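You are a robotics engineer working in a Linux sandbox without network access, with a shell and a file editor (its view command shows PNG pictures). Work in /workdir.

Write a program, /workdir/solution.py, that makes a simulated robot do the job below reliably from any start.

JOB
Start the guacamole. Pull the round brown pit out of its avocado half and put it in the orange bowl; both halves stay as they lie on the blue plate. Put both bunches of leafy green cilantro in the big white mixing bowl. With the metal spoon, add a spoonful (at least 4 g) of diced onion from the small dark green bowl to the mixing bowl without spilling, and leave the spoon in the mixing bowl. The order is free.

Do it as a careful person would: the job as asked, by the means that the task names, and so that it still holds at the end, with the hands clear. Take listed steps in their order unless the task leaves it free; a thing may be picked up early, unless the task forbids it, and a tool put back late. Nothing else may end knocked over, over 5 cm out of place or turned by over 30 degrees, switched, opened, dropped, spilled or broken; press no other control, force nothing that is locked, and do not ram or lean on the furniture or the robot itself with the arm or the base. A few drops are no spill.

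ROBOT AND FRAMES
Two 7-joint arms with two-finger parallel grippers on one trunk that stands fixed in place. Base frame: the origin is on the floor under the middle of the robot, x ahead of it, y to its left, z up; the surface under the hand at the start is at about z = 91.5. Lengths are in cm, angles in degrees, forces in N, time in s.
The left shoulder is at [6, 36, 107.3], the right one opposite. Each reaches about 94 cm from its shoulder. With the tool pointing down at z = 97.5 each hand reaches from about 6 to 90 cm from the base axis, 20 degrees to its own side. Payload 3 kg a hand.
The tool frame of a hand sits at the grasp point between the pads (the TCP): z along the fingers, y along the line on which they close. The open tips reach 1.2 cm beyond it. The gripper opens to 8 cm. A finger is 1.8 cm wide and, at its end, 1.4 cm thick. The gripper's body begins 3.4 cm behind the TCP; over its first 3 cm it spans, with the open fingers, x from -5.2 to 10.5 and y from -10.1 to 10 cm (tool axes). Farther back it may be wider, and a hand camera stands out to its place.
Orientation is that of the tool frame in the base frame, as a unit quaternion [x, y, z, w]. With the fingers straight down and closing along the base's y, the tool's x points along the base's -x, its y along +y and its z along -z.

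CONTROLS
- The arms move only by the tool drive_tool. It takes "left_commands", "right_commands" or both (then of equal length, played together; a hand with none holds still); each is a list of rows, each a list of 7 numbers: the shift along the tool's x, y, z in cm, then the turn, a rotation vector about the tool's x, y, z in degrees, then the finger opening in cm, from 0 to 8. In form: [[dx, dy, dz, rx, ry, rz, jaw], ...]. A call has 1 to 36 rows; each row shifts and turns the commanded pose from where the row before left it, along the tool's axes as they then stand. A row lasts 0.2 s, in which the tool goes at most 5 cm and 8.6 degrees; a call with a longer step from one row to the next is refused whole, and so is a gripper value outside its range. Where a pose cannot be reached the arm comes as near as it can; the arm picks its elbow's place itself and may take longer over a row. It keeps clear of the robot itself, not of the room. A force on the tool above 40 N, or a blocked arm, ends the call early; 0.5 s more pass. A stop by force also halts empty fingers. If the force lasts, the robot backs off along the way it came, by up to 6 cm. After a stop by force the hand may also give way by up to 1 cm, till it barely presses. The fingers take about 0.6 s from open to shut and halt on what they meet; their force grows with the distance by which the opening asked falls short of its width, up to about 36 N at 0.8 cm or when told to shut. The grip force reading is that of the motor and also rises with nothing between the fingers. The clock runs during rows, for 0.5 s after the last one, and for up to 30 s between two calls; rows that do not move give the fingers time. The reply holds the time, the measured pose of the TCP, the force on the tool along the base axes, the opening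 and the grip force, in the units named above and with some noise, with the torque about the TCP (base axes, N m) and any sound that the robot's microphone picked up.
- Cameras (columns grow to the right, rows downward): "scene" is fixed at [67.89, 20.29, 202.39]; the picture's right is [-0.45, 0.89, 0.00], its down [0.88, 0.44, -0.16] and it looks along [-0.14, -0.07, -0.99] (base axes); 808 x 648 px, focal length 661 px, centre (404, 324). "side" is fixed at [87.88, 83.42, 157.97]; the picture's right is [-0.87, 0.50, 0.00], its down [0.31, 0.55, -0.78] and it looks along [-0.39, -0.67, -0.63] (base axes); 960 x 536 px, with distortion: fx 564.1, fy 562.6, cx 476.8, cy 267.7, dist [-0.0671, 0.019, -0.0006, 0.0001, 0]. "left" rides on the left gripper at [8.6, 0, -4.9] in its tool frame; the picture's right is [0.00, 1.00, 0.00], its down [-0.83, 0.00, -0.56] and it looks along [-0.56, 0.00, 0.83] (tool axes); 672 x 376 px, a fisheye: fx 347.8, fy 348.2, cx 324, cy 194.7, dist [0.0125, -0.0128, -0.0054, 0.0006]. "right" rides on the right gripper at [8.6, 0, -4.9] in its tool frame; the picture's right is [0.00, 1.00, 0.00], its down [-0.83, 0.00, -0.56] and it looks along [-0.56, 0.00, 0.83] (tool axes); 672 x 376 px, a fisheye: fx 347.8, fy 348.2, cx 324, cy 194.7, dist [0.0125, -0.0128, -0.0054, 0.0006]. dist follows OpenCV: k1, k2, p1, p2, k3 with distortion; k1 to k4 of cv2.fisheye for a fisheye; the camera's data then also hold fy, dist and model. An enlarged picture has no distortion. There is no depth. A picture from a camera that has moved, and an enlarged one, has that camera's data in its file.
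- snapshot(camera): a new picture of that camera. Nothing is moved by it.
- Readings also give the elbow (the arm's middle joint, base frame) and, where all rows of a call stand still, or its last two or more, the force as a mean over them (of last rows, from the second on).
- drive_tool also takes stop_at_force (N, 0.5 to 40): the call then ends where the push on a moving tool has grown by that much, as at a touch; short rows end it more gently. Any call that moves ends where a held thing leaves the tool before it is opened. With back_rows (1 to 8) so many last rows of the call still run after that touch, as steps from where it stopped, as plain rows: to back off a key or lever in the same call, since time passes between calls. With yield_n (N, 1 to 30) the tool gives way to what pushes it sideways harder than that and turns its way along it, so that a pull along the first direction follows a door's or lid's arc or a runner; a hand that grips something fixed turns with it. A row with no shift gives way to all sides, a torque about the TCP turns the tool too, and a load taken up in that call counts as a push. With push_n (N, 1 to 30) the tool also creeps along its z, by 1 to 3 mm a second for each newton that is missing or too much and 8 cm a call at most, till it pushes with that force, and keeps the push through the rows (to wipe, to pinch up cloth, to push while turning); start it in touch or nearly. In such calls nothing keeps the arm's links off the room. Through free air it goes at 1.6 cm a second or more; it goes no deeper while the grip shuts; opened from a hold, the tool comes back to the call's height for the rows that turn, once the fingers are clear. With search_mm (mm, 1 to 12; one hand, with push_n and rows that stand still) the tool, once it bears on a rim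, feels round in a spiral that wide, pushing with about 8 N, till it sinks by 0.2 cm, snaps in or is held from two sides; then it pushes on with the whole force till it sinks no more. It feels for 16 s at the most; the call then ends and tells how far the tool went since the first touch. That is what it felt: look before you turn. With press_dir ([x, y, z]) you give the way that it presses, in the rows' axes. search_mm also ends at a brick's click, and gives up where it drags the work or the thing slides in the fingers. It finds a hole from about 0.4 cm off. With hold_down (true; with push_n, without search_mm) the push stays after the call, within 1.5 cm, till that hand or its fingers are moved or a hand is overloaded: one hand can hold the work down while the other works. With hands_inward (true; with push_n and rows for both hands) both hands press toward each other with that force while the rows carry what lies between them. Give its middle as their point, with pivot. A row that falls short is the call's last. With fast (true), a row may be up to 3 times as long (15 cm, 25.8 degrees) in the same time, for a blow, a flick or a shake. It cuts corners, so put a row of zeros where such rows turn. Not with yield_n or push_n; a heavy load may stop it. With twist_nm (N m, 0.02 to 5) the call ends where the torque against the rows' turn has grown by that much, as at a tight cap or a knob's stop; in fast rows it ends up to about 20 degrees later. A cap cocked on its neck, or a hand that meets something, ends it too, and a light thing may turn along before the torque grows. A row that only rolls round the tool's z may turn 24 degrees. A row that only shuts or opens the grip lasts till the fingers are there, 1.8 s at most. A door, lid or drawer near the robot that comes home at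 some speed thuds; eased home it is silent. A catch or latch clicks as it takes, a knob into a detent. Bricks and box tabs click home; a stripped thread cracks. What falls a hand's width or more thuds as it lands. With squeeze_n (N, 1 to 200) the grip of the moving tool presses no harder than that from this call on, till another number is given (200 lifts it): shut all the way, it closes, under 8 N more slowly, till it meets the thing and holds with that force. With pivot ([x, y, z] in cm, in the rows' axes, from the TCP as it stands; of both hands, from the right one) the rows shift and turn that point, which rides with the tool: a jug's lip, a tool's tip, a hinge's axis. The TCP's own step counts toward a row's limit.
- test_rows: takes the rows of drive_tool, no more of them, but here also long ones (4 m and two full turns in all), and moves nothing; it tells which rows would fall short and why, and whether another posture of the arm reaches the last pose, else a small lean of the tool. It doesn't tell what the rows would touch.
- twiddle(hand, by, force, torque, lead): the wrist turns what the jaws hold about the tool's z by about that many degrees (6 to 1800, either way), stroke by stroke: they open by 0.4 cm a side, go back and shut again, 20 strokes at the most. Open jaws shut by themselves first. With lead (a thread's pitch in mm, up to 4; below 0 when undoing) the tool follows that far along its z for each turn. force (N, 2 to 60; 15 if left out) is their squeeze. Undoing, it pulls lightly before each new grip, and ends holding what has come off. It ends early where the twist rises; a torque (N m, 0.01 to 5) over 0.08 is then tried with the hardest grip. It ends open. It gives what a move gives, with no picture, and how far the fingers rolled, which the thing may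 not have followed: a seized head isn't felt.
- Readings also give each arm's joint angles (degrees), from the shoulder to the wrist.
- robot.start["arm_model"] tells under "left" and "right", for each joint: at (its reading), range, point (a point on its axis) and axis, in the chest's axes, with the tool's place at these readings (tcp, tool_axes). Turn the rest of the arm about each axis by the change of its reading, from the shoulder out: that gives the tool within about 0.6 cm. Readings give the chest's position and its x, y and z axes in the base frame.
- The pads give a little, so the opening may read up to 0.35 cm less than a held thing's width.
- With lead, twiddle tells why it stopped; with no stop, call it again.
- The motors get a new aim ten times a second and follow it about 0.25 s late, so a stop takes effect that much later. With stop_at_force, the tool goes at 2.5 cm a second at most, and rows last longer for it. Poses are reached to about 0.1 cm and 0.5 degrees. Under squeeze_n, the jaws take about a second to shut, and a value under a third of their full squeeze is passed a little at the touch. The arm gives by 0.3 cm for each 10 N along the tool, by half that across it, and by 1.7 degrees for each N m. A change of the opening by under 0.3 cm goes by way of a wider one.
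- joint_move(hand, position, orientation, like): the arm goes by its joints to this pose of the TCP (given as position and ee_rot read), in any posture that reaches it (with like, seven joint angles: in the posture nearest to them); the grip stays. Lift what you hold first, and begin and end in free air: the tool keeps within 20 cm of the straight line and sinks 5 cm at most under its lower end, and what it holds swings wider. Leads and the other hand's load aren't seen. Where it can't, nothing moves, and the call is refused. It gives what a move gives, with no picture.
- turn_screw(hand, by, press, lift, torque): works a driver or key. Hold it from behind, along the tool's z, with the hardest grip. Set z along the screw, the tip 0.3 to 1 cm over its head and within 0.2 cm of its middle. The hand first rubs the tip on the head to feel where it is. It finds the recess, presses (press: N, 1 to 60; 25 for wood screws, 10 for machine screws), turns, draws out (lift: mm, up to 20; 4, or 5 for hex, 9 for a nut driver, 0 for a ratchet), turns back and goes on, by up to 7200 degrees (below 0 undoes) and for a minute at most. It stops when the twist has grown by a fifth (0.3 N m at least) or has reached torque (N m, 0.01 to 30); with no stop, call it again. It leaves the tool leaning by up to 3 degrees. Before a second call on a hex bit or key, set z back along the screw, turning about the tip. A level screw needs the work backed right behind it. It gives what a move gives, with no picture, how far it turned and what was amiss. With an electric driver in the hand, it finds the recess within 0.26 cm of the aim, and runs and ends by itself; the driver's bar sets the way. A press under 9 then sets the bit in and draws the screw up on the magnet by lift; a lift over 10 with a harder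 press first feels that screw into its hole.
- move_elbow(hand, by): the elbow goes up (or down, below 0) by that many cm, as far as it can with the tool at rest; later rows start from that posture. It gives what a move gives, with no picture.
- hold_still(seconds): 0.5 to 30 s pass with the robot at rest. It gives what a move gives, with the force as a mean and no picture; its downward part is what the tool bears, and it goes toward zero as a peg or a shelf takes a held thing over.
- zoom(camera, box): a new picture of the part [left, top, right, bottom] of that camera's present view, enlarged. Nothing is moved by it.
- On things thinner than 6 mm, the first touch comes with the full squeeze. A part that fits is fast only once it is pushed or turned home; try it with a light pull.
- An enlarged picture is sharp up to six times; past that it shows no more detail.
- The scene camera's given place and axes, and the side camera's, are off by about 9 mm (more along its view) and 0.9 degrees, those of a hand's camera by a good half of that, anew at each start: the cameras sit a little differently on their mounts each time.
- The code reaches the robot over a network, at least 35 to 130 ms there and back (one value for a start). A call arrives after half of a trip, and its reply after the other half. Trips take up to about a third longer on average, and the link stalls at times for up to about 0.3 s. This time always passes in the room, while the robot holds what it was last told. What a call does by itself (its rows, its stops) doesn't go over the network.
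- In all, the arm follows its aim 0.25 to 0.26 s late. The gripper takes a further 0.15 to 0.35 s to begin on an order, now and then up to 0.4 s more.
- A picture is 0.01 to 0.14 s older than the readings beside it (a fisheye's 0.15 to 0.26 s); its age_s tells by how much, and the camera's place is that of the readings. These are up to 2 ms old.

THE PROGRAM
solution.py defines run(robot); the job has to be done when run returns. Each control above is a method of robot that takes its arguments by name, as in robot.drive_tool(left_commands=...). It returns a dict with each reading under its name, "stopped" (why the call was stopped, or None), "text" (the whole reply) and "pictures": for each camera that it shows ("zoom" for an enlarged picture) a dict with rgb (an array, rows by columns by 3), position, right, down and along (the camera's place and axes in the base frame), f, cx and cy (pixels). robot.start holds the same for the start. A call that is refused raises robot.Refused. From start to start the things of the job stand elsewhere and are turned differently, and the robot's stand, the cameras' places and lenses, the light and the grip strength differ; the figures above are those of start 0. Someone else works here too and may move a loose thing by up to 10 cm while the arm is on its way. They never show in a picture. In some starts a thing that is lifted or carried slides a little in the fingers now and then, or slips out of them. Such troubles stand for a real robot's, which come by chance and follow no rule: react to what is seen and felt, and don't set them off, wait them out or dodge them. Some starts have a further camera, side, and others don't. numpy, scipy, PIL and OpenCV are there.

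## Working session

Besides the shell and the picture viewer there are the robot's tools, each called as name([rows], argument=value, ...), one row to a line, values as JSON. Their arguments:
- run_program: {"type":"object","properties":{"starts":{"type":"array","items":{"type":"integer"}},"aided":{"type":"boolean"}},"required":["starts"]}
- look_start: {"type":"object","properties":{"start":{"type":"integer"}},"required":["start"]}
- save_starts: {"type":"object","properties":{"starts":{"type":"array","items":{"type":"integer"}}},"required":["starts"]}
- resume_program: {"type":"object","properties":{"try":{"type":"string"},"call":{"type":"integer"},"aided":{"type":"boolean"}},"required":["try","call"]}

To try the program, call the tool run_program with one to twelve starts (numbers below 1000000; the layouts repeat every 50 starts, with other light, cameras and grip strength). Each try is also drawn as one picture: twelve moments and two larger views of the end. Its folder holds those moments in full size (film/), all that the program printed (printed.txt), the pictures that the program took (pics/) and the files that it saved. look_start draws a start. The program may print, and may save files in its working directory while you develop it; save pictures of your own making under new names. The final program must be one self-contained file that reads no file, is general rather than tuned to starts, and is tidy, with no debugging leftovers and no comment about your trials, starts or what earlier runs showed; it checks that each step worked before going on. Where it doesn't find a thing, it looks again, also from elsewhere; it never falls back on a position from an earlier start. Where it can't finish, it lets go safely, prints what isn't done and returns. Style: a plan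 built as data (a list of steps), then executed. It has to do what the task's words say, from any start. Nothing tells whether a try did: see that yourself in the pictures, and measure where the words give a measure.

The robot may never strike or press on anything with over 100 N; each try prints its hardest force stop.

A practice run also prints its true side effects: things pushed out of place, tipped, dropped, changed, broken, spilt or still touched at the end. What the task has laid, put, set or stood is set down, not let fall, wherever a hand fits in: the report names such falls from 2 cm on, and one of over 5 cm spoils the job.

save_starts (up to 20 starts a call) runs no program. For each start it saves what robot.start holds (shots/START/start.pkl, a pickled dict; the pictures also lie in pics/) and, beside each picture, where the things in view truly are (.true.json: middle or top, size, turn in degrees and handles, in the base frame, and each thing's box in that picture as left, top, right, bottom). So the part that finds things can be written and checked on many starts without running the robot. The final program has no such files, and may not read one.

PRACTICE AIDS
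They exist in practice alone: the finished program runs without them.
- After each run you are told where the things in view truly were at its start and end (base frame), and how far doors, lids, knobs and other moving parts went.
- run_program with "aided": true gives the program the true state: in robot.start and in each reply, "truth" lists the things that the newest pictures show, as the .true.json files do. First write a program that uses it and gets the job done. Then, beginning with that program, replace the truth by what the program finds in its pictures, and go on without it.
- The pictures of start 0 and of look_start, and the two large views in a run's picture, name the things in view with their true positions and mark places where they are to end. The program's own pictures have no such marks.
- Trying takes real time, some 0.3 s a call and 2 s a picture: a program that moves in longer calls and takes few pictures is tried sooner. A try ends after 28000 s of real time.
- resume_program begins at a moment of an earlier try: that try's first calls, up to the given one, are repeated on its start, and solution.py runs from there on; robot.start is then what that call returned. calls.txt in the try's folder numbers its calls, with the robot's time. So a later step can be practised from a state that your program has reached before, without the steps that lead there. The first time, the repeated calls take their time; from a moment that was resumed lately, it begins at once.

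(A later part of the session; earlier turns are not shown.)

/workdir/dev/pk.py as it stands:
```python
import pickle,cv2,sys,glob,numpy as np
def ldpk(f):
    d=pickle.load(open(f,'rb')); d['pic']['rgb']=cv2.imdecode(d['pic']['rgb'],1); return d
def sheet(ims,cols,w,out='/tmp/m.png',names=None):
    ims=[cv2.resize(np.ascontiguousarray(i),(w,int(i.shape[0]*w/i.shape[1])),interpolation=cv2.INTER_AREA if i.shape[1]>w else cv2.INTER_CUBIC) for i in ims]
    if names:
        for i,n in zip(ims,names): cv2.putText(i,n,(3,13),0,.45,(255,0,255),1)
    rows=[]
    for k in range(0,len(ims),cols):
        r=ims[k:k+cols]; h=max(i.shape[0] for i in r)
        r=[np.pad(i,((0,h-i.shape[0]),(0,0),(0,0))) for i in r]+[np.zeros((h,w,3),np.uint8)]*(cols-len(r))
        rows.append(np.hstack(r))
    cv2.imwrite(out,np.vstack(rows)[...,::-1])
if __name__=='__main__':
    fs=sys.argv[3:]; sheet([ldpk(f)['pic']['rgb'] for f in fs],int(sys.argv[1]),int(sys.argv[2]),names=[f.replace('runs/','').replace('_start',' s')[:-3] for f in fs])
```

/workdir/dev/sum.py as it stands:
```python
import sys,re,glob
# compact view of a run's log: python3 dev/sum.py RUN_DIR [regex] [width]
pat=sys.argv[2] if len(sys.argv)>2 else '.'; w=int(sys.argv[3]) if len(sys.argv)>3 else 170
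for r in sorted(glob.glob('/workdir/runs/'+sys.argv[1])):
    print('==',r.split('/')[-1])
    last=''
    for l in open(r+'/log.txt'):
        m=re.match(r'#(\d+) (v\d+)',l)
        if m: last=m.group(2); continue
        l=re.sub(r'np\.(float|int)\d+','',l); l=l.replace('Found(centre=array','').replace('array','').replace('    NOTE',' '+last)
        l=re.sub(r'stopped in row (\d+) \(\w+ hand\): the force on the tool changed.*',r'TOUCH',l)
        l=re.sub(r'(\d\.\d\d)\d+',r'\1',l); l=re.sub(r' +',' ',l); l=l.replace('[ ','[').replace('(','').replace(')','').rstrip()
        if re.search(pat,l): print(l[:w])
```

run_program(starts=[5,8,9,11,12,14,15,16,17,18,19,21])

```text
start 5: the program ran to its end; ended at 271 s after 121 calls; force stops 0; side effects: cilantro bunch was let fall 3 cm into its place; picture: runs/024_start5/film.png
truly, at the start (base frame, cm): avocado pit middle [79.3, -29.6, 95.3], turned 135.0 degrees; serving bowl middle [66.0, -0.8, 94.3], turned -127.0 degrees; cilantro bunch middle [30.6, -68.1, 96.7], turned 135.0 degrees; mixing bowl middle [64.7, -44.2, 96.3], turned 135.0 degrees; cilantro bunch middle [26.2, -71.6, 97.3], turned 135.0 degrees; spoon middle [41.5, -21.6, 92.4], turned -115.0 degrees; onion prep bowl middle [50.6, -33.6, 94.0], turned 135.0 degrees; kettle lid middle [70.9, -72.9, 111.0], turned to -0.0 degrees (shut 0.0, open 82.0); red onion middle [44.4, -72.3, 96.8], turned 155.0 degrees
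truly, at the end (base frame, cm): avocado pit middle [66.1, -1.0, 94.1], turned 115.0 degrees; serving bowl middle [66.0, -0.8, 94.3], turned -127.0 degrees; cilantro bunch middle [66.9, -39.2, 97.3], turned 124.0 degrees; mixing bowl middle [64.7, -44.2, 96.3], turned 135.0 degrees; cilantro bunch middle [61.3, -45.4, 100.8], turned 116.0 degrees; spoon middle [63.5, -42.6, 97.0], turned -66.0 degrees; onion prep bowl middle [50.6, -33.6, 94.0], turned 135.0 degrees; cutting board middle [34.2, -68.1, 92.5], turned 136.0 degrees; red onion middle [44.4, -72.3, 96.8], turned 155.0 degrees; lime half middle [19.3, -72.8, 94.8], turned 175.0 degrees; pepper shaker middle [37.7, -80.5, 98.0], turned -140.0 degrees; dishwasher power button middle [27.0, -45.4, 82.5], slid to -0.0 (shut 0.0, open 0.2); lime half middle [23.6, -77.9, 94.8], turned 135.0 degrees
truly, parts that move: kettle lid turns from 0 (shut) to 82 (open) degrees: -0 at the start, -0 to -0 on the way, -0 at the end; dishwasher power button slides from 0 (shut) to 2 (open) mm: -0 at the start, -0 to -0 on the way, -0 at the end; kettle switch turns from 0 (shut) to 14 (open) degrees: 0 at the start, 0 to 0 on the way, 0 at the end; dishwasher start button slides from 0 (shut) to 2 (open) mm: -0 at the start, -0 to -0 on the way, -0 at the end; cutlery drawer slides from 0 (shut) to 360 (open) mm: 0 at the start, 0 to 0 on the way, 0 at the end
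Every step is done and checked.

start 8: the program ran to its end; ended at 356 s after 204 calls; force stops 0; side effects: none; picture: runs/024_start8/film.png
truly, at the start (base frame, cm): avocado pit middle [72.0, 35.2, 95.3], turned 180.0 degrees; serving bowl middle [47.8, 45.0, 94.3], turned -31.0 degrees; cilantro bunch middle [64.8, -26.5, 96.7], turned 180.0 degrees; mixing bowl middle [72.0, 14.5, 96.3], turned 180.0 degrees; cilantro bunch middle [64.1, -32.1, 97.3], turned 180.0 degrees; spoon middle [36.9, 15.8, 92.4], turned -87.0 degrees; onion prep bowl middle [54.5, 12.0, 94.0], turned 180.0 degrees; unpitted avocado flesh middle [70.8, 35.0, 93.6], turned -172.0 degrees; avocado skin middle [70.8, 35.0, 93.5], turned -172.0 degrees; pitted avocado flesh middle [70.9, 43.0, 93.6], turned 12.0 degrees; avocado skin middle [70.9, 43.0, 93.5], turned 12.0 degrees; blue plate middle [71.0, 39.0, 92.5], turned 180.0 degrees; cutting board middle [67.3, -24.0, 92.5], turned -179.0 degrees; lime half middle [60.4, -37.8, 94.8], turned -140.0 degrees; red onion middle [77.5, -19.7, 96.8], turned -160.0 degrees; lime half middle [66.8, -38.4, 94.8], turned 180.0 degrees
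truly, at the end (base frame, cm): avocado pit middle [47.9, 44.7, 94.1], turned -180.0 degrees; serving bowl middle [47.8, 45.0, 94.3], turned -31.0 degrees; cilantro bunch middle [64.8, -26.5, 96.7], turned 180.0 degrees; mixing bowl middle [72.0, 14.5, 96.3], turned 180.0 degrees; cilantro bunch middle [64.1, -32.9, 97.3], turned -178.0 degrees; spoon middle [69.4, 12.1, 97.5], turned 35.0 degrees; onion prep bowl middle [54.5, 12.0, 94.0], turned 180.0 degrees; lime half middle [60.4, -37.8, 94.8], turned -140.0 degrees; avocado middle [50.0, 75.0, 94.7], turned 180.0 degrees
truly, parts that move: dishwasher power button slides from 0 (shut) to 2 (open) mm: -0 at the start, -0 to -0 on the way, -0 at the end; dishwasher start button slides from 0 (shut) to 2 (open) mm: -0 at the start, -0 to -0 on the way, -0 at the end; kettle switch turns from 0 (shut) to 14 (open) degrees: 0 at the start, 0 to 0 on the way, 0 at the end; kettle lid turns from 0 (shut) to 82 (open) degrees: -0 at the start, -0 to -0 on the way, -0 at the end
Trouble with the first bunch of cilantro in the mixing bowl: the fingers don't get down beside the cilantro.
Trouble with the first bunch of cilantro in the mixing bowl: the fingers don't get down beside the cilantro.
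Trouble with the first bunch of cilantro in the mixing bowl: the fingers don't get down beside the cilantro.
Trouble with the first bunch of cilantro in the mixing bowl: the fingers don't get down beside the cilantro.
Trouble with the second bunch of cilantro in the mixing bowl: the fingers don't get down beside the cilantro.
Trouble with the second bunch of cilantro in the mixing bowl: the fingers don't get down beside the cilantro.
Trouble with the second bunch of cilantro in the mixing bowl: the fingers don't get down beside the cilantro.
Trouble with the second bunch of cilantro in the mixing bowl: the fingers don't get down beside the cilantro.
Not done: the first bunch of cilantro in the mixing bowl; the second bunch of cilantro in the mixing bowl.

start 9: the program ran to its end; ended at 289 s after 132 calls; force stops 0; side effects: cilantro bunch was let fall 3 cm into its place; picture: runs/024_start9/film.png
truly, at the start (base frame, cm): avocado pit middle [77.0, 40.2, 95.3], turned 180.0 degrees; serving bowl middle [50.5, 46.3, 94.3], turned -31.0 degrees; cilantro bunch middle [69.8, -21.5, 96.7], turned 180.0 degrees; mixing bowl middle [77.0, 19.5, 96.3], turned 180.0 degrees; cilantro bunch middle [69.1, -27.1, 97.3], turned 180.0 degrees; spoon middle [45.8, 23.6, 92.4], turned -107.0 degrees; onion prep bowl middle [59.5, 17.0, 94.0], turned 180.0 degrees; cutting board middle [72.3, -19.0, 92.5], turned -179.0 degrees; lime half middle [65.4, -32.8, 94.8], turned -140.0 degrees; red onion middle [82.5, -14.7, 96.8], turned -160.0 degrees; lime half middle [71.8, -33.4, 94.8], turned 180.0 degrees; unpitted avocado flesh middle [75.8, 40.0, 93.6], turned -172.0 degrees; pepper shaker middle [83.6, -25.3, 98.0], turned -95.0 degrees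; avocado skin middle [75.8, 40.0, 93.5], turned -172.0 degrees; pitted avocado flesh middle [75.9, 48.0, 93.6], turned 12.0 degrees
truly, at the end (base frame, cm): avocado pit middle [50.4, 46.1, 94.1], turned 180.0 degrees; serving bowl middle [50.5, 46.3, 94.3], turned -31.0 degrees; cilantro bunch middle [72.5, 20.0, 97.2], turned -131.0 degrees; mixing bowl middle [77.0, 19.5, 96.3], turned 180.0 degrees; cilantro bunch middle [76.9, 14.6, 100.5], turned -158.0 degrees; spoon middle [76.0, 17.0, 97.1], turned 40.0 degrees; onion prep bowl middle [59.5, 17.0, 94.0], turned 180.0 degrees
truly, parts that move: kettle switch turns from 0 (shut) to 14 (open) degrees: 0 at the start, 0 to 0 on the way, 0 at the end; dishwasher power button slides from 0 (shut) to 2 (open) mm: -0 at the start, -0 to -0 on the way, -0 at the end; dishwasher start button slides from 0 (shut) to 2 (open) mm: -0 at the start, -0 to -0 on the way, -0 at the end; kettle lid turns from 0 (shut) to 82 (open) degrees: -0 at the start, -0 to -0 on the way, -0 at the end
Every step is done and checked.

start 11: the program ran to its end; ended at 276 s after 132 calls; force stops 0; side effects: none; picture: runs/024_start11/film.png
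truly, at the start (base frame, cm): avocado pit middle [77.0, 30.2, 95.3], turned 180.0 degrees; serving bowl middle [53.2, 29.0, 94.3], turned 171.0 degrees; cilantro bunch middle [69.8, -31.5, 96.7], turned 180.0 degrees; mixing bowl middle [77.0, 9.5, 96.3], turned 180.0 degrees; cilantro bunch middle [69.1, -37.1, 97.3], turned 180.0 degrees; spoon middle [46.3, 6.5, 92.4], turned 69.0 degrees; onion prep bowl middle [59.5, 7.0, 94.0], turned 180.0 degrees; lime half middle [65.4, -42.8, 94.8], turned -140.0 degrees; cutting board middle [72.3, -29.0, 92.5], turned -179.0 degrees; unpitted avocado flesh middle [75.8, 30.0, 93.6], turned -172.0 degrees; lime half middle [71.8, -43.4, 94.8], turned 180.0 degrees; avocado skin middle [75.8, 30.0, 93.5], turned -172.0 degrees; red onion middle [82.5, -24.7, 96.8], turned -160.0 degrees; pitted avocado flesh middle [75.9, 38.0, 93.6], turned 12.0 degrees; avocado skin middle [75.9, 38.0, 93.5], turned 12.0 degrees
truly, at the end (base frame, cm): avocado pit middle [53.2, 28.9, 94.1], turned 180.0 degrees; serving bowl middle [53.2, 29.0, 94.3], turned 171.0 degrees; cilantro bunch middle [72.2, 10.8, 97.1], turned -137.0 degrees; mixing bowl middle [77.0, 9.5, 96.3], turned 180.0 degrees; cilantro bunch middle [78.8, 7.1, 100.5], turned -138.0 degrees; spoon middle [75.0, 6.6, 97.4], turned 30.0 degrees; onion prep bowl middle [59.5, 7.0, 94.0], turned 180.0 degrees; lime half middle [65.4, -42.8, 94.8], turned -140.0 degrees; avocado middle [55.0, 70.0, 94.7], turned 180.0 degrees
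truly, parts that move: dishwasher start button slides from 0 (shut) to 2 (open) mm: -0 at the start, -0 to -0 on the way, -0 at the end; dishwasher power button slides from 0 (shut) to 2 (open) mm: -0 at the start, -0 to -0 on the way, -0 at the end; kettle switch turns from 0 (shut) to 14 (open) degrees: 0 at the start, 0 to 0 on the way, 0 at the end; kettle lid turns from 0 (shut) to 82 (open) degrees: -0 at the start, -0 to -0 on the way, -0 at the end
Every step is done and checked.

start 12: the program ran to its end; ended at 331 s after 144 calls; force stops 0; side effects: cilantro bunch was let fall 2 cm into its place; picture: runs/024_start12/film.png
truly, at the start (base frame, cm): avocado pit middle [77.0, 30.2, 95.3], turned 180.0 degrees; serving bowl middle [51.8, 41.6, 94.3], turned 27.0 degrees; cilantro bunch middle [69.8, -31.5, 96.7], turned 180.0 degrees; mixing bowl middle [77.0, 9.5, 96.3], turned 180.0 degrees; cilantro bunch middle [69.1, -37.1, 97.3], turned 180.0 degrees; spoon middle [45.4, 13.8, 92.4], turned -107.0 degrees; onion prep bowl middle [59.5, 7.0, 94.0], turned 180.0 degrees; unpitted avocado flesh middle [75.8, 30.0, 93.6], turned -172.0 degrees; pitted avocado flesh middle [75.9, 38.0, 93.6], turned 12.0 degrees; avocado skin middle [75.8, 30.0, 93.5], turned -172.0 degrees; avocado skin middle [75.9, 38.0, 93.5], turned 12.0 degrees; blue plate middle [76.0, 34.0, 92.5], turned 180.0 degrees; cutting board middle [72.3, -29.0, 92.5], turned -179.0 degrees; red onion middle [82.5, -24.7, 96.8], turned -160.0 degrees; lime half middle [65.4, -42.8, 94.8], turned -140.0 degrees; pepper shaker middle [83.6, -35.3, 98.0], turned -95.0 degrees
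truly, at the end (base frame, cm): avocado pit middle [51.9, 41.4, 94.1], turned 180.0 degrees; serving bowl middle [51.8, 41.6, 94.3], turned 27.0 degrees; cilantro bunch middle [72.3, 11.9, 97.3], turned -150.0 degrees; mixing bowl middle [77.0, 9.5, 96.3], turned 180.0 degrees; cilantro bunch middle [76.7, 5.2, 100.2], turned -168.0 degrees; spoon middle [74.5, 7.1, 97.5], turned 30.0 degrees; onion prep bowl middle [59.5, 7.0, 94.0], turned -180.0 degrees; avocado middle [55.0, 70.0, 94.7], turned 180.0 degrees; lime half middle [65.4, -42.8, 94.8], turned -140.0 degrees
truly, parts that move: dishwasher power button slides from 0 (shut) to 2 (open) mm: -0 at the start, -0 to -0 on the way, -0 at the end; kettle switch turns from 0 (shut) to 14 (open) degrees: 0 at the start, 0 to 0 on the way, 0 at the end; dishwasher start button slides from 0 (shut) to 2 (open) mm: -0 at the start, -0 to -0 on the way, -0 at the end; kettle lid turns from 0 (shut) to 82 (open) degrees: -0 at the start, -0 to -0 on the way, -0 at the end
Every step is done and checked.

start 14: the program ran to its end; ended at 354 s after 161 calls; force stops 0; side effects: none; picture: runs/024_start14/film.png
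truly, at the start (base frame, cm): avocado pit middle [72.0, 35.2, 95.3], turned 180.0 degrees; serving bowl middle [46.1, 42.1, 94.3], turned 134.0 degrees; cilantro bunch middle [64.8, -26.5, 96.7], turned 180.0 degrees; mixing bowl middle [72.0, 14.5, 96.3], turned 180.0 degrees; cilantro bunch middle [64.1, -32.1, 97.3], turned 180.0 degrees; spoon middle [44.0, 18.0, 92.4], turned -90.0 degrees; onion prep bowl middle [54.5, 12.0, 94.0], turned 180.0 degrees; unpitted avocado flesh middle [70.8, 35.0, 93.6], turned -172.0 degrees; avocado skin middle [70.8, 35.0, 93.5], turned -172.0 degrees; pitted avocado flesh middle [70.9, 43.0, 93.6], turned 12.0 degrees; avocado skin middle [70.9, 43.0, 93.5], turned 12.0 degrees; blue plate middle [71.0, 39.0, 92.5], turned 180.0 degrees; cutting board middle [67.3, -24.0, 92.5], turned -179.0 degrees; red onion middle [77.5, -19.7, 96.8], turned -160.0 degrees
truly, at the end (base frame, cm): avocado pit middle [46.2, 42.1, 94.1], turned 180.0 degrees; serving bowl middle [46.1, 42.1, 94.3], turned 134.0 degrees; cilantro bunch middle [68.2, 17.1, 98.9], turned -156.0 degrees; mixing bowl middle [72.0, 14.5, 96.3], turned 180.0 degrees; cilantro bunch middle [71.9, 10.3, 100.2], turned -161.0 degrees; spoon middle [67.1, 11.6, 98.2], turned 45.0 degrees; onion prep bowl middle [54.5, 12.0, 94.0], turned 180.0 degrees; lime half middle [60.4, -37.8, 94.8], turned -140.0 degrees; avocado middle [50.0, 75.0, 94.7], turned 180.0 degrees
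truly, parts that move: dishwasher power button slides from 0 (shut) to 2 (open) mm: -0 at the start, -0 to -0 on the way, -0 at the end; dishwasher start button slides from 0 (shut) to 2 (open) mm: -0 at the start, -0 to -0 on the way, -0 at the end; kettle switch turns from 0 (shut) to 14 (open) degrees: 0 at the start, 0 to 0 on the way, 0 at the end; kettle lid turns from 0 (shut) to 82 (open) degrees: -0 at the start, -0 to -0 on the way, -0 at the end
Trouble with a spoonful of onion and the spoon in the mixing bowl: the fingers shut to 0.0 cm on the spoon.
Trouble with a spoonful of onion and the spoon in the mixing bowl: the spoon is no longer in the fingers.
Trouble with a spoonful of onion and the spoon in the mixing bowl: the left hand can't reach [ 48. -12. 105.].
Trouble with a spoonful of onion and the spoon in the mixing bowl: the left hand can't reach [ 49. -18. 105.].
Not done: a spoonful of onion and the spoon in the mixing bowl.

start 15: the program ran to its end; ended at 306 s after 147 calls; force stops 0; side effects: none; picture: runs/024_start15/film.png
truly, at the start (base frame, cm): avocado pit middle [77.0, 35.2, 95.3], turned 180.0 degrees; serving bowl middle [49.2, 44.0, 94.3], turned -116.0 degrees; cilantro bunch middle [69.8, -26.5, 96.7], turned -180.0 degrees; mixing bowl middle [77.0, 14.5, 96.3], turned -180.0 degrees; cilantro bunch middle [69.1, -32.1, 97.3], turned 180.0 degrees; spoon middle [45.0, 14.5, 92.4], turned 71.0 degrees; onion prep bowl middle [58.3, 14.9, 94.0], turned -71.0 degrees; unpitted avocado flesh middle [75.8, 35.0, 93.6], turned -172.0 degrees; avocado skin middle [75.8, 35.0, 93.5], turned -172.0 degrees; pitted avocado flesh middle [75.9, 43.0, 93.6], turned 12.0 degrees
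truly, at the end (base frame, cm): avocado pit middle [49.1, 43.9, 94.1], turned -180.0 degrees; serving bowl middle [49.2, 44.0, 94.3], turned -116.0 degrees; cilantro bunch middle [71.5, 16.6, 97.4], turned -142.0 degrees; mixing bowl middle [77.0, 14.5, 96.3], turned -180.0 degrees; cilantro bunch middle [79.3, 10.2, 99.7], turned -128.0 degrees; spoon middle [73.2, 10.8, 98.0], turned 37.0 degrees; onion prep bowl middle [58.1, 14.7, 94.0], turned -73.0 degrees
truly, parts that move: dishwasher power button slides from 0 (shut) to 2 (open) mm: -0 at the start, -0 to -0 on the way, -0 at the end; dishwasher start button slides from 0 (shut) to 2 (open) mm: -0 at the start, -0 to -0 on the way, -0 at the end; kettle switch turns from 0 (shut) to 14 (open) degrees: 0 at the start, 0 to 0 on the way, 0 at the end; kettle lid turns from 0 (shut) to 82 (open) degrees: -0 at the start, -0 to -0 on the way, -0 at the end
Trouble with a spoonful of onion and the spoon in the mixing bowl: the fingers shut to 0.0 cm on the spoon.
Trouble with a spoonful of onion and the spoon in the mixing bowl: the spoon is no longer in the fingers.
Trouble with a spoonful of onion and the spoon in the mixing bowl: the left hand can't reach [ 51. -18. 105.].
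Trouble with a spoonful of onion and the spoon in the mixing bowl: the left hand can't reach [ 51. -18. 105.].
Not done: a spoonful of onion and the spoon in the mixing bowl.

start 16: the program ran to its end; ended at 388 s after 198 calls; force stops 0; side effects: cilantro bunch was let fall 3 cm into its place; picture: runs/024_start16/film.png
truly, at the start (base frame, cm): avocado pit middle [72.0, 35.2, 95.3], turned 180.0 degrees; serving bowl middle [48.3, 42.6, 94.3], turned -112.0 degrees; cilantro bunch middle [64.8, -26.5, 96.7], turned 180.0 degrees; mixing bowl middle [72.0, 14.5, 96.3], turned 180.0 degrees; cilantro bunch middle [64.1, -32.1, 97.3], turned 180.0 degrees; spoon middle [40.5, 20.7, 92.4], turned -82.0 degrees; onion prep bowl middle [54.5, 12.0, 94.0], turned 180.0 degrees; red onion middle [77.5, -19.7, 96.8], turned -160.0 degrees; cutting board middle [67.3, -24.0, 92.5], turned -179.0 degrees; lime half middle [60.4, -37.8, 94.8], turned -140.0 degrees; pepper shaker middle [78.6, -30.3, 98.0], turned -95.0 degrees; salt shaker middle [75.6, -36.2, 98.0], turned -95.0 degrees; lime half middle [66.8, -38.4, 94.8], turned 180.0 degrees; unpitted avocado flesh middle [70.8, 35.0, 93.6], turned -172.0 degrees; avocado skin middle [70.8, 35.0, 93.5], turned -172.0 degrees; pitted avocado flesh middle [70.9, 43.0, 93.6], turned 12.0 degrees
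truly, at the end (base frame, cm): avocado pit middle [48.4, 42.4, 94.1], turned 180.0 degrees; serving bowl middle [48.3, 42.6, 94.3], turned -112.0 degrees; cilantro bunch middle [64.0, -25.6, 96.7], turned -175.0 degrees; mixing bowl middle [72.0, 14.5, 96.3], turned 180.0 degrees; cilantro bunch middle [64.5, -32.5, 97.3], turned -179.0 degrees; spoon middle [69.1, 12.0, 97.6], turned 38.0 degrees; onion prep bowl middle [54.5, 12.0, 94.0], turned 180.0 degrees; lime half middle [60.4, -37.8, 94.8], turned -140.0 degrees; avocado middle [50.0, 75.0, 94.7], turned 180.0 degrees
truly, parts that move: dishwasher power button slides from 0 (shut) to 2 (open) mm: -0 at the start, -0 to -0 on the way, -0 at the end; kettle switch turns from 0 (shut) to 14 (open) degrees: 0 at the start, 0 to 0 on the way, 0 at the end; dishwasher start button slides from 0 (shut) to 2 (open) mm: -0 at the start, -0 to -0 on the way, -0 at the end; kettle lid turns from 0 (shut) to 82 (open) degrees: -0 at the start, -0 to -0 on the way, -0 at the end
Trouble with the first bunch of cilantro in the mixing bowl: the right hand stopped in row 8 (right hand): the held thing left the tool; the commanded pose is now the measured one.
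Trouble with the first bunch of cilantro in the mixing bowl: the cilantro is no longer in the fingers.
Trouble with the first bunch of cilantro in the mixing bowl: the fingers don't get down beside the cilantro.
Trouble with the first bunch of cilantro in the mixing bowl: the fingers don't get down beside the cilantro.
Trouble with the second bunch of cilantro in the mixing bowl: the fingers don't get down beside the cilantro.
Trouble with the second bunch of cilantro in the mixing bowl: the fingers don't get down beside the cilantro.
Trouble with the second bunch of cilantro in the mixing bowl: the fingers don't get down beside the cilantro.
Trouble with the second bunch of cilantro in the mixing bowl: the fingers don't get down beside the cilantro.
Not done: the first bunch of cilantro in the mixing bowl; the second bunch of cilantro in the mixing bowl.

start 17: the program ran to its end; ended at 281 s after 132 calls; force stops 0; side effects: none; picture: runs/024_start17/film.png
truly, at the start (base frame, cm): avocado pit middle [77.0, 40.2, 95.3], turned 180.0 degrees; serving bowl middle [51.5, 48.0, 94.3], turned 64.0 degrees; cilantro bunch middle [69.8, -21.5, 96.7], turned 180.0 degrees; mixing bowl middle [77.0, 19.5, 96.3], turned 180.0 degrees; cilantro bunch middle [69.1, -27.1, 97.3], turned 180.0 degrees; spoon middle [49.1, 27.6, 92.4], turned -102.0 degrees; onion prep bowl middle [59.5, 17.0, 94.0], turned 180.0 degrees; unpitted avocado flesh middle [75.8, 40.0, 93.6], turned -172.0 degrees; avocado skin middle [75.8, 40.0, 93.5], turned -172.0 degrees; pitted avocado flesh middle [75.9, 48.0, 93.6], turned 12.0 degrees; avocado skin middle [75.9, 48.0, 93.5], turned 12.0 degrees; blue plate middle [76.0, 44.0, 92.5], turned 180.0 degrees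; cutting board middle [72.3, -19.0, 92.5], turned -179.0 degrees; lime half middle [65.4, -32.8, 94.8], turned -140.0 degrees
truly, at the end (base frame, cm): avocado pit middle [51.5, 48.0, 94.1], turned -180.0 degrees; serving bowl middle [51.5, 48.0, 94.3], turned 64.0 degrees; cilantro bunch middle [72.3, 20.2, 97.1], turned -131.0 degrees; mixing bowl middle [77.0, 19.5, 96.3], turned 180.0 degrees; cilantro bunch middle [79.2, 17.4, 100.8], turned -129.0 degrees; spoon middle [76.1, 16.8, 97.1], turned 39.0 degrees; onion prep bowl middle [59.5, 17.0, 94.0], turned 180.0 degrees
truly, parts that move: dishwasher power button slides from 0 (shut) to 2 (open) mm: -0 at the start, -0 to -0 on the way, -0 at the end; dishwasher start button slides from 0 (shut) to 2 (open) mm: -0 at the start, -0 to -0 on the way, -0 at the end; kettle switch turns from 0 (shut) to 14 (open) degrees: 0 at the start, 0 to 0 on the way, 0 at the end; kettle lid turns from 0 (shut) to 82 (open) degrees: -0 at the start, -0 to -0 on the way, -0 at the end
Every step is done and checked.

start 18: the program ran to its end; ended at 321 s after 152 calls; force stops 0; side effects: cilantro bunch was let fall 3 cm into its place; picture: runs/024_start18/film.png
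truly, at the start (base frame, cm): avocado pit middle [77.0, 40.2, 95.3], turned 180.0 degrees; serving bowl middle [48.0, 49.5, 94.3], turned -83.0 degrees; cilantro bunch middle [69.8, -21.5, 96.7], turned 180.0 degrees; mixing bowl middle [77.0, 19.5, 96.3], turned 180.0 degrees; cilantro bunch middle [69.1, -27.1, 97.3], turned 180.0 degrees; spoon middle [42.7, 21.0, 92.4], turned 91.0 degrees; onion prep bowl middle [59.5, 17.0, 94.0], turned 180.0 degrees
truly, at the end (base frame, cm): avocado pit middle [48.0, 49.4, 94.1], turned -180.0 degrees; serving bowl middle [48.0, 49.5, 94.3], turned -83.0 degrees; cilantro bunch middle [74.6, 20.2, 99.7], turned -142.0 degrees; mixing bowl middle [77.0, 19.5, 96.3], turned 180.0 degrees; cilantro bunch middle [77.2, 14.2, 100.7], turned -159.0 degrees; spoon middle [76.6, 17.5, 96.5], turned 35.0 degrees; onion prep bowl middle [59.5, 17.0, 94.0], turned 180.0 degrees
truly, parts that move: dishwasher power button slides from 0 (shut) to 2 (open) mm: -0 at the start, -0 to -0 on the way, -0 at the end; dishwasher start button slides from 0 (shut) to 2 (open) mm: -0 at the start, -0 to -0 on the way, -0 at the end; kettle switch turns from 0 (shut) to 14 (open) degrees: 0 at the start, 0 to 0 on the way, 0 at the end; kettle lid turns from 0 (shut) to 82 (open) degrees: -0 at the start, -0 to -0 on the way, -0 at the end
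Every step is done and checked.

start 19: the program ran to its end; ended at 330 s after 150 calls; force stops 0; side effects: cilantro bunch was let fall 4 cm into its place; picture: runs/024_start19/film.png
truly, at the start (base frame, cm): avocado pit middle [77.0, 40.2, 95.3], turned 180.0 degrees; serving bowl middle [46.2, 44.5, 94.3], turned -79.0 degrees; cilantro bunch middle [69.8, -21.5, 96.7], turned 180.0 degrees; mixing bowl middle [77.0, 19.5, 96.3], turned 180.0 degrees; cilantro bunch middle [69.1, -27.1, 97.3], turned 180.0 degrees; spoon middle [43.0, 18.0, 92.4], turned -95.0 degrees; onion prep bowl middle [59.5, 17.0, 94.0], turned 180.0 degrees; lime half middle [65.4, -32.8, 94.8], turned -140.0 degrees; cutting board middle [72.3, -19.0, 92.5], turned -179.0 degrees; lime half middle [71.8, -33.4, 94.8], turned 180.0 degrees; red onion middle [82.5, -14.7, 96.8], turned -160.0 degrees; salt shaker middle [80.6, -31.2, 98.0], turned -95.0 degrees; pepper shaker middle [83.6, -25.3, 98.0], turned -95.0 degrees
truly, at the end (base frame, cm): avocado pit middle [46.3, 44.3, 94.1], turned 179.0 degrees; serving bowl middle [46.2, 44.5, 94.3], turned -79.0 degrees; cilantro bunch middle [72.0, 21.6, 97.3], turned -146.0 degrees; mixing bowl middle [77.0, 19.5, 96.3], turned 180.0 degrees; cilantro bunch middle [78.9, 16.6, 100.3], turned -137.0 degrees; spoon middle [74.8, 16.8, 97.5], turned 34.0 degrees; onion prep bowl middle [59.5, 17.0, 94.0], turned 180.0 degrees
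truly, parts that move: dishwasher power button slides from 0 (shut) to 2 (open) mm: -0 at the start, -0 to -0 on the way, -0 at the end; dishwasher start button slides from 0 (shut) to 2 (open) mm: -0 at the start, -0 to -0 on the way, -0 at the end; cutlery drawer slides from 0 (shut) to 360 (open) mm: 0 at the start, 0 to 0 on the way, 0 at the end; kettle switch turns from 0 (shut) to 14 (open) degrees: 0 at the start, 0 to 0 on the way, 0 at the end; kettle lid turns from 0 (shut) to 82 (open) degrees: -0 at the start, -0 to -0 on the way, -0 at the end
Trouble with the second bunch of cilantro in the mixing bowl: the right hand stopped in row 12 (right hand): the held thing left the tool; the commanded pose is now the measured one.
Trouble with the second bunch of cilantro in the mixing bowl: the cilantro is no longer in the fingers.
Every step is done and checked.

start 21: the program ran to its end; ended at 414 s after 180 calls; force stops 0; side effects: none; picture: runs/024_start21/film.png
truly, at the start (base frame, cm): avocado pit middle [77.0, 30.2, 95.3], turned 180.0 degrees; serving bowl middle [53.1, 38.9, 94.3], turned 119.0 degrees; cilantro bunch middle [69.8, -31.5, 96.7], turned 180.0 degrees; mixing bowl middle [77.0, 9.5, 96.3], turned 180.0 degrees; cilantro bunch middle [69.1, -37.1, 97.3], turned 180.0 degrees; spoon middle [49.3, 17.0, 92.4], turned -95.0 degrees; onion prep bowl middle [59.5, 7.0, 94.0], turned 180.0 degrees; unpitted avocado flesh middle [75.8, 30.0, 93.6], turned -172.0 degrees; avocado skin middle [75.8, 30.0, 93.5], turned -172.0 degrees; pitted avocado flesh middle [75.9, 38.0, 93.6], turned 12.0 degrees; avocado skin middle [75.9, 38.0, 93.5], turned 12.0 degrees; blue plate middle [76.0, 34.0, 92.5], turned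 180.0 degrees
truly, at the end (base frame, cm): avocado pit middle [53.1, 38.7, 94.1], turned 179.0 degrees; serving bowl middle [53.1, 38.9, 94.3], turned 119.0 degrees; cilantro bunch middle [74.9, 10.2, 100.0], turned -150.0 degrees; mixing bowl middle [77.0, 9.5, 96.3], turned 180.0 degrees; cilantro bunch middle [78.1, 3.6, 100.3], turned -146.0 degrees; spoon middle [72.7, 5.7, 98.1], turned 18.0 degrees; onion prep bowl middle [59.5, 7.0, 94.0], turned -180.0 degrees; avocado middle [55.0, 70.0, 94.7], turned 180.0 degrees; lime half middle [65.4, -42.8, 94.8], turned -140.0 degrees
truly, parts that move: dishwasher start button slides from 0 (shut) to 2 (open) mm: -0 at the start, -0 to -0 on the way, -0 at the end; dishwasher power button slides from 0 (shut) to 2 (open) mm: -0 at the start, -0 to -0 on the way, -0 at the end; kettle switch turns from 0 (shut) to 14 (open) degrees: 0 at the start, 0 to 0 on the way, 0 at the end; kettle lid turns from 0 (shut) to 82 (open) degrees: -0 at the start, -0 to -0 on the way, -0 at the end
Trouble with a spoonful of onion and the spoon in the mixing bowl: the fingers shut to 0.0 cm on the spoon.
Trouble with a spoonful of onion and the spoon in the mixing bowl: the spoon is no longer in the fingers.
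Trouble with a spoonful of onion and the spoon in the mixing bowl: the left hand can't reach [ 82.  22. 105.].
Trouble with a spoonful of onion and the spoon in the mixing bowl: the left hand can't reach [ 82.  22. 105.].
Not done: a spoonful of onion and the spoon in the mixing bowl.
```

```bash
cd /workdir; python3 dev/sum.py 024_start8 'take_bunch|cilantro' 130 | head -22; python3 dev/sum.py 024_start16 'take_bunch|cilantro|put_bunch' 130 | head -42;  python3 dev/pk.py 3 500 $(ls runs/024_start8/v*take_bunch.pk | head -3) $(ls runs/024_start16/v*take_bunch.pk | head -6)
```

```text
== 024_start8
 v01 cilantro [62.78, -25.6 , 97.5 ], yaw=3 [[1.7 , 0.89, 0.86], dtype=float32]
#79 169.9 travel<park<use<take_bunch [35.07 48.03 126.31] w 2.27 F [0.2, -0.5, -1.0] [-28 -42 4 128 3 94 -26]
#80 174.3 travel<aim<use<take_bunch [53.14 1.86 111.54] w 8.03 F [-0.2, 0.1, -0.1] [30 8 9 101 -1 70 -5]
#81 175.2 settle<use<take_bunch [52.95 1.87 111.57] w 8.03 F [-0.1, -0.8, 0.2] [31 8 9 102 -1 70 -5]
#83 177.3 travel<aim<use<take_bunch [44.66 10.36 111.57] w 8.03 F [-0.3, -0.1, 0.2] [37 8 14 102 -2 70 7]
#84 178.3 settle<use<take_bunch [44.65 10.45 111.41] w 8.03 F [-0.3, -1.1, 0.1] [37 8 14 102 -2 70 7]
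#86 182.2 travel<aim<use<take_bunch [54.95 11.39 108.24] w 8.03 F [-0.1, -0.1, -0.2] [37 27 15 80 -24 80 -68]
#87 183.2 settle<use<take_bunch [54.94 11.38 108.24] w 8.03 F [-0.2, 0.4, -0.9] [37 27 15 80 -24 80 -68]
#89 184.0 move<rise<travel<aim<use<take_bunch [54.88 11.48 109.51] w 8.03 F [0.1, -0.1, -0.1] [37 27 15 78 -24 82 -68]
#90 187.8 travel<aim<use<take_bunch [50.53 10.13 110.6 ] w 8.03 F [0.0, 0.7, -1.3] [26 3 21 121 -30 28 -135]
#91 188.8 settle<use<take_bunch [50.61 9.94 110.6 ] w 8.03 F [-0.4, -0.7, -0.4] [26 3 21 121 -29 28 -136]
#93 195.2 travel<aim<use<take_bunch [52.07 11.48 111.44] w 8.03 F [0.4, 0.0, -0.4] [36 19 12 86 -4 74 -3]
#94 196.2 settle<use<take_bunch [52.13 11.54 111.48] w 8.03 F [-0.4, 0.6, -0.1] [36 20 12 86 -4 75 -3]
#96 198.7 travel<aim<use<take_bunch [42.85 19.02 111.58] w 8.03 F [0.3, 0.1, 0.4] [43 20 16 86 -6 75 8]
#97 199.7 settle<use<take_bunch [42.88 19.17 111.44] w 8.03 F [-0.3, 0.0, 0.5] [43 20 16 86 -6 75 8]
#99 203.6 travel<aim<use<take_bunch [52.91 21.34 108.12] w 8.03 F [-0.1, -0.1, -0.2] [45 44 19 54 -29 90 -70]
#100 204.6 settle<use<take_bunch [53.05 21.22 108.27] w 8.03 F [0.0, 0.1, -0.5] [45 44 19 54 -29 90 -70]
#102 205.4 move<rise<travel<aim<use<take_bunch [53.16 21.28 109.49] w 8.03 F [0.1, 0.7, -0.1] [45 45 19 50 -29 92 -71]
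#103 209.2 travel<aim<use<take_bunch [49. 19.32 110.7 ] w 8.03 F [0.0, 0.3, 0.1] [25 14 30 107 -36 33 -133]
#104 210.2 settle<use<take_bunch [48.86 19.34 110.66] w 8.03 F [-0.1, -0.2, -0.2] [25 14 30 108 -37 33 -132]
#106 214.9 travel<approach<take_bunch [62.71 -25.56 111.54] w 8.03 F [-0.4, -0.1, 0.4] [4 -8 7 129 -4 33 -169]
== 024_start16
 v01 cilantro [63. , -23.04, 97.5 ], yaw=3 [[1.65, 0.87, 0.84], dtype=float32]
#96 212.9 travel<park<use<take_bunch [34.99 48.05 126.3 ] w 2.23 F [-0.4, -0.3, 1.4] [-24 -42 1 128 1 94 -24]
#97 217.3 travel<aim<use<take_bunch [52.93 1.86 111.5 ] w 8.02 F [-0.6, -0.2, -0.8] [26 8 13 102 -2 70 -4]
#98 218.3 settle<use<take_bunch [52.93 1.86 111.48] w 8.02 F [-0.6, 0.0, 0.8] [26 8 13 102 -2 70 -4]
#100 220.8 travel<aim<use<take_bunch [44.48 10.35 111.44] w 8.02 F [-0.4, 0.6, 0.1] [33 8 18 102 -3 70 8]
#101 221.8 settle<use<take_bunch [44.48 10.34 111.45] w 8.02 F [-0.9, 0.4, -0.5] [33 8 18 102 -3 70 8]
#103 225.7 travel<aim<use<take_bunch [54.74 11.38 108.18] w 8.02 F [-0.8, 1.0, 0.0] [32 28 22 80 -27 80 -66]
#104 226.6 settle<use<take_bunch [54.88 11.41 108.2 ] w 8.02 F [0.0, 1.1, 1.3] [32 28 22 79 -27 81 -67]
#106 227.5 move<rise<travel<aim<use<take_bunch [54.9 11.41 109.54] w 8.02 F [0.6, 0.4, 0.5] [32 28 22 78 -26 83 -67]
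#107 231.3 travel<aim<use<take_bunch [50.61 10.06 110.68] w 8.02 F [-0.8, 0.1, -0.5] [19 3 28 121 -30 28 -135]
#108 232.3 settle<use<take_bunch [50.51 10.07 110.68] w 8.02 F [-0.1, -0.1, 0.4] [19 3 28 121 -30 28 -135]
#110 236.4 travel<approach<take_bunch [62.99 -23.12 111.45] w 8.02 F [-0.1, -0.6, 0.1] [6 -6 7 128 -6 34 -166]
 v32 cilantro [63.74, -24.08, 97.5 ], yaw=3 [[1.61, 0.82, 0.82], dtype=float32]
#112 238.4 move<take_bunch [63.77 -24.12 104.01] w 8.02 F [-0.9, -0.4, 0.6] [5 0 6 132 -9 23 -164]
#113 239.4 settle<take_bunch [63.73 -24.03 103.98] w 8.02 F [-0.3, -0.7, 0.3] [5 0 6 132 -9 24 -164]
#115 243.5 move<lower<take_bunch [63.75 -24.1 98.7 ] w 8.02 F [0.0, -1.1, -0.6] [5 6 6 134 -13 16 -160] TOUCH
#116 245.5 move<lower<take_bunch [63.71 -23.99 97.42] w 8.02 F [-0.1, -0.1, 0.4] [6 7 5 134 -16 14 -157]
#117 246.3 move<take_bunch [63.69 -23.98 97.56] w 8.02 F [0.3, 0.4, -0.1] [6 7 5 134 -16 15 -157]
#118 249.3 grip<take_bunch [63.67 -23.98 97.57] w 4.97 F [-0.4, 0.1, -0.7] [6 7 5 134 -16 15 -157]
#119 250.1 grip<take_bunch [63.68 -23.98 97.57] w 4.97 F [0.1, 0.3, 0.1] [6 7 5 134 -16 15 -157]
#120 252.1 move<take_bunch [63.69 -24.08 104.06] w 4.57 F [-1.0, 0.0, -0.2] [5 0 7 132 -10 23 -163] stopped in row 8 right hand: t
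#122 258.4 travel<approach<put_bunch [68.33 15.17 109.3 ] w 0.01 F [-1.5, -0.6, 0.2] [29 46 19 53 -15 70 -173]
#124 259.9 travel<put_bunch [68.18 14.52 109.34] w 0.01 F [0.1, -0.7, -1.1] [29 46 19 51 -15 73 -174]
#128 271.4 travel<park<wide_views<survey<take_bunch [35.08 -47.95 126.4 ] w 1.51 F [-1.3, 0.4, -0.1] [-2 -44 -12 128 -8 95 -12]
 v36 cilantro [62.32, -24.85, 97.5 ], yaw=15 [[1.49, 0.93, 0.82], dtype=float32]
#130 282.5 travel<approach<take_bunch [62.43 -24.98 111.52] w 7.99 F [0.3, -0.7, 0.4] [47 -10 -36 130 -7 34 -179]
 v37 cilantro [63.18, -25.78, 97.5 ], yaw=12 [[1.4 , 0.87, 0.8 ], dtype=float32]
#132 284.4 move<take_bunch [63.25 -25.91 103.83] w 7.99 F [-0.3, 0.4, 0.5] [48 -1 -38 134 1 22 -183]
#133 285.4 settle<take_bunch [63.15 -25.72 104.05] w 7.99 F [0.2, 0.0, -0.2] [48 -2 -37 134 0 23 -182]
#135 288.1 move<lower<take_bunch [63.2 -25.71 101.63] w 7.99 F [0.6, 0.3, -0.1] [47 2 -37 135 5 19 -186] TOUCH
#136 289.4 move<lower<take_bunch [63.21 -25.69 101.56] w 7.99 F [0.6, 0.7, -0.1] [47 2 -37 135 4 19 -185] TOUCH
#141 299.0 travel<approach<take_bunch [63.2 -25.81 111.53] w 8.02 F [0.5, 0.1, 0.0] [46 -8 -35 128 -6 34 -178]
 v40 cilantro [63.14, -25.82, 97.5 ], yaw=12 [[1.39, 0.87, 0.8 ], dtype=float32]
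#143 300.9 move<take_bunch [63.09 -25.75 103.96] w 8.02 F [-0.5, -0.6, 0.2] [47 -2 -37 134 1 22 -183]
#144 301.9 settle<take_bunch [63.21 -25.87 104.1 ] w 8.02 F [-0.2, 0.1, 0.3] [46 -2 -37 134 0 22 -182]
#146 304.4 move<lower<take_bunch [63.2 -25.97 101.82] w 7.98 F [0.3, 0.0, 1.2] [46 1 -36 135 4 19 -185] TOUCH
#147 305.8 move<lower<take_bunch [63.2 -25.9 101.67] w 7.98 F [0.7, -0.1, 1.0] [46 1 -36 135 4 19 -185] TOUCH
#153 316.1 travel<approach<take_bunch [63.11 -25.82 111.56] w 7.97 F [0.0, -0.5, 0.4] [46 -9 -35 129 -7 32 -177]
 v43 cilantro [63.09, -25.78, 97.5 ], yaw=12 [[1.39, 0.87, 0.79], dtype=float32]
#155 318.0 move<take_bunch [63.12 -25.82 103.95] w 7.97 F [0.1, 0.1, -0.3] [46 -2 -36 135 1 21 -183]
#156 319.0 settle<take_bunch [63.1 -25.73 104.05] w 7.97 F [-0.2, 0.1, 0.1] [46 -2 -36 135 0 21 -181]
```

View /tmp/m.png

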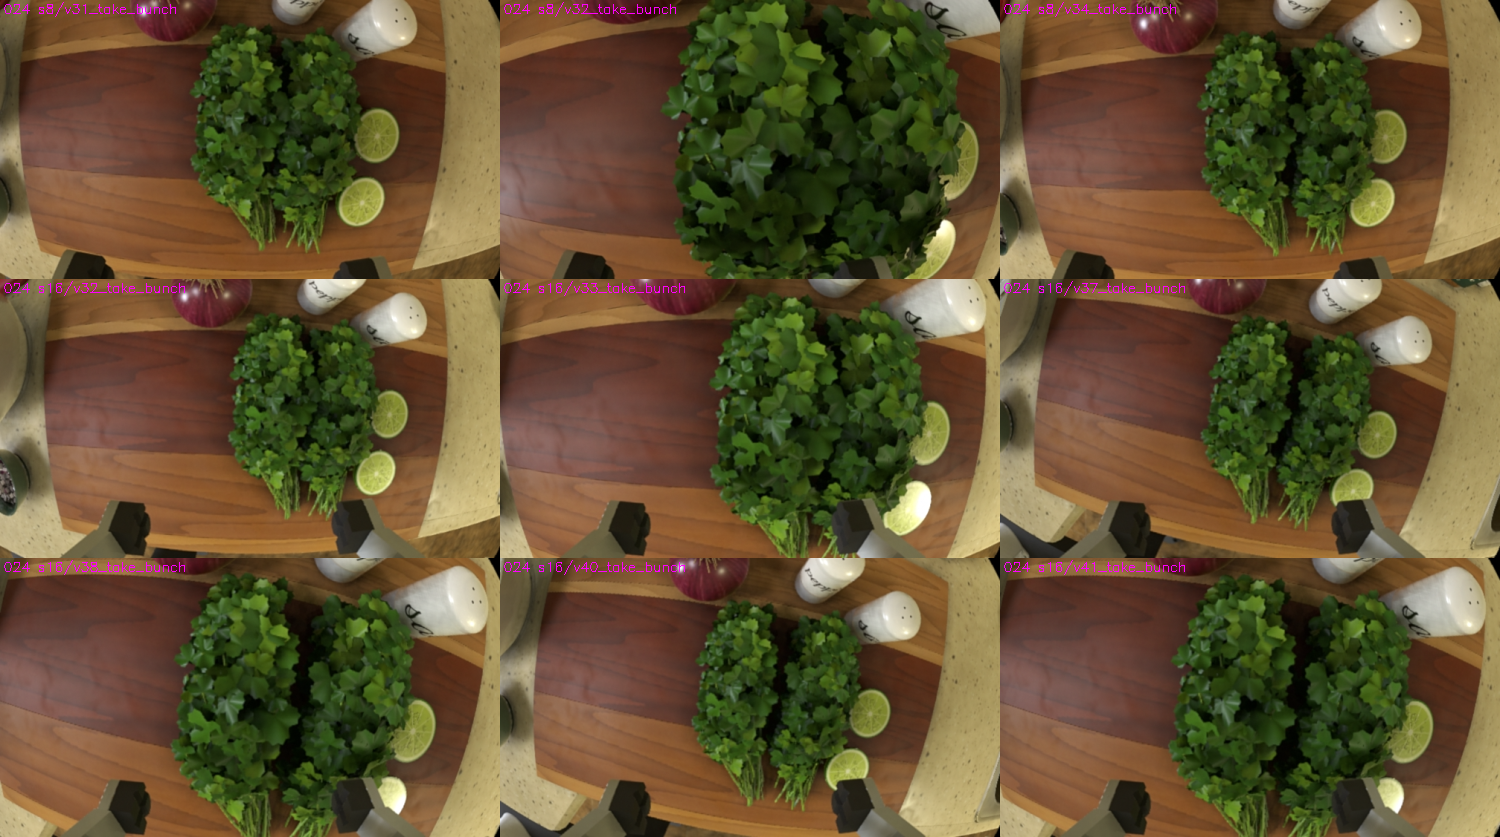

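```bash
cd /workdir; python3 dev/sum.py '024_*' 'mount' 170; python3 dev/sum.py 024_start8 'take_bunch|cilantro' 130 | sed -n '22,34p'; python3 dev/pk.py 4 400 $(ls runs/024_start8/v*take_bunch-use.pk)
```

```text
== 024_start11
 v05 mount [-0.29 0.18 0.48 0.01 -0.01 -0.02] [[136, 70, 71, 84, 66, 100], 445, 0.02]
 v26 mount [0.05 0.24 -0.08 -0. -0.01 -0.01] [[131, 87, 79, 83, 94, 113], 488, 0.02]
== 024_start12
 v05 mount [0.5 -0.12 -0.27 0.01 0. 0.01] [[158, 79, 82, 82, 78, 88], 511, 0.02]
 v29 mount [0.54 0.38 -0.51 -0. -0.01 -0.01] [[148, 86, 79, 82, 101, 102], 526, 0.02]
== 024_start14
 v05 mount [0.88 0.39 -0.66 -0. 0. 0.01] [[168, 70, 68, 84, 77, 96], 490, 0.01]
 v30 mount [0. -0.64 -0.53 -0.01 0.01 0. ] [[158, 71, 68, 80, 99, 87], 496, 0.01]
== 024_start15
 v05 mount [-0.29 0.2 0.16 -0. -0.01 -0.01] [[161, 86, 100, 100, 94, 94], 545, 0.02]
 v26 mount [-0.38 -0.54 0.34 -0. -0. 0.01] [[165, 81, 81, 122, 131, 118], 624, 0.03]
== 024_start16
 v05 mount [0.64 0.33 -0.38 0. -0.01 -0. ] [[175, 75, 80, 84, 82, 91], 511, 0.03]
 v31 mount [0.12 0.03 -0.32 -0.01 0.01 0. ] [[166, 75, 74, 105, 123, 110], 592, 0.02]
== 024_start17
 v05 mount [-0.24 -0.01 0.09 -0.01 -0.01 -0. ] [[139, 59, 66, 81, 79, 89], 428, 0.03]
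 v26 mount [0.15 -0.27 -0.47 -0. 0.01 0. ] [[139, 78, 75, 71, 99, 87], 467, 0.04]
== 024_start18
 v05 mount [0.09 0.13 -0.05 0. -0. 0.01] [[170, 94, 100, 102, 93, 96], 589, 0.02]
 v31 mount [0.6 -0.39 -0.1 0. 0. -0.01] [[135, 67, 62, 69, 76, 80], 421, 0.01]
== 024_start19
 v05 mount [-0.22 -0.33 0.33 -0. 0. 0.01] [[161, 71, 81, 107, 101, 110], 554, 0.01]
 v26 mount [0.12 -0.01 -0.55 0. -0. -0.01] [[137, 80, 77, 102, 121, 98], 545, 0.01]
== 024_start21
 v05 mount [-0.78 -0.57 1.04 -0.01 -0. 0.01] [[127, 60, 71, 82, 89, 97], 429, 0.02]
 v33 mount [0.24 0.38 -0.07 -0.01 0. 0. ] [[155, 98, 82, 97, 105, 105], 551, 0.02]
== 024_start5
 v05 mount [-0.28 -0.2 0.21 -0. -0. -0.01] [[127, 65, 62, 78, 98, 93], 423, 0.03]
== 024_start8
 v05 mount [-0.56 -0.13 0.36 -0.01 -0. 0. ] [[149, 65, 67, 84, 84, 95], 451, 0.02]
 v26 mount None [[164, 98, 85, 108, 104, 110], 605, 0.01]
 v30 mount None [[177, 128, 124, 150, 128, 162], 817, 0.02]
== 024_start9
 v05 mount [0.76 -0.05 -0.37 -0. -0.01 0. ] [[162, 73, 75, 82, 71, 83], 483, 0.02]
 v26 mount [-0.22 -0.09 -0.37 -0. 0. 0.01] [[143, 79, 69, 94, 118, 103], 515, 0.02]
#106 214.9 travel<approach<take_bunch [62.71 -25.56 111.54] w 8.03 F [-0.4, -0.1, 0.4] [4 -8 7 129 -4 33 -169]
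 v31 cilantro [63.66, -24.5 , 97.5 ], yaw=0 [[1.61, 0.87, 0.84], dtype=float32]
#108 217.2 move<take_bunch [63.52 -24.52 101.95] w 8.03 F [0.7, 0.5, 0.3] [3 2 8 133 -14 21 -157]
#109 218.2 settle<take_bunch [63.72 -24.54 102.07] w 8.03 F [0.1, -0.2, 0.5] [3 2 8 133 -14 21 -158]
#111 222.1 move<lower<take_bunch [63.79 -24.55 97.29] w 8.03 F [0.2, -0.4, 0.1] [4 7 6 134 -20 15 -152] TOUCH
#112 223.6 move<lower<take_bunch [63.87 -24.45 97.06] w 8.03 F [0.5, 0.2, -0.1] [4 8 6 134 -20 14 -151] TOUCH
#117 233.4 travel<approach<take_bunch [63.6 -24.65 111.4 ] w 8.03 F [-0.8, 1.2, 0.5] [2 -6 10 127 -7 34 -163]
 v34 cilantro [64.2 , -25.94, 97.5 ], yaw=9 [[1.52, 0.9 , 0.83], dtype=float32]
#119 235.7 travel<approach<take_bunch [64.16 -26.09 111.39] w 8.03 F [0.0, 0.0, 0.6] [2 -5 7 127 1 33 -179]
 v35 cilantro [64.07, -25.97, 97.5 ], yaw=9 [[1.52, 0.88, 0.84], dtype=float32]
#121 238.1 move<take_bunch [64. -26.04 101.97] w 8.03 F [-0.7, 0.7, -0.4] [2 2 7 134 -1 20 -178]
#122 239.1 settle<take_bunch [64.09 -26.06 101.99] w 8.03 F [-0.4, 0.7, -0.8] [2 2 7 133 -1 20 -178]
#124 240.5 move<lower<take_bunch [64.11 -25.97 101.68] w 8.03 F [-0.7, 0.5, 0.5] [2 2 7 133 -1 19 -178] TOUCH
```

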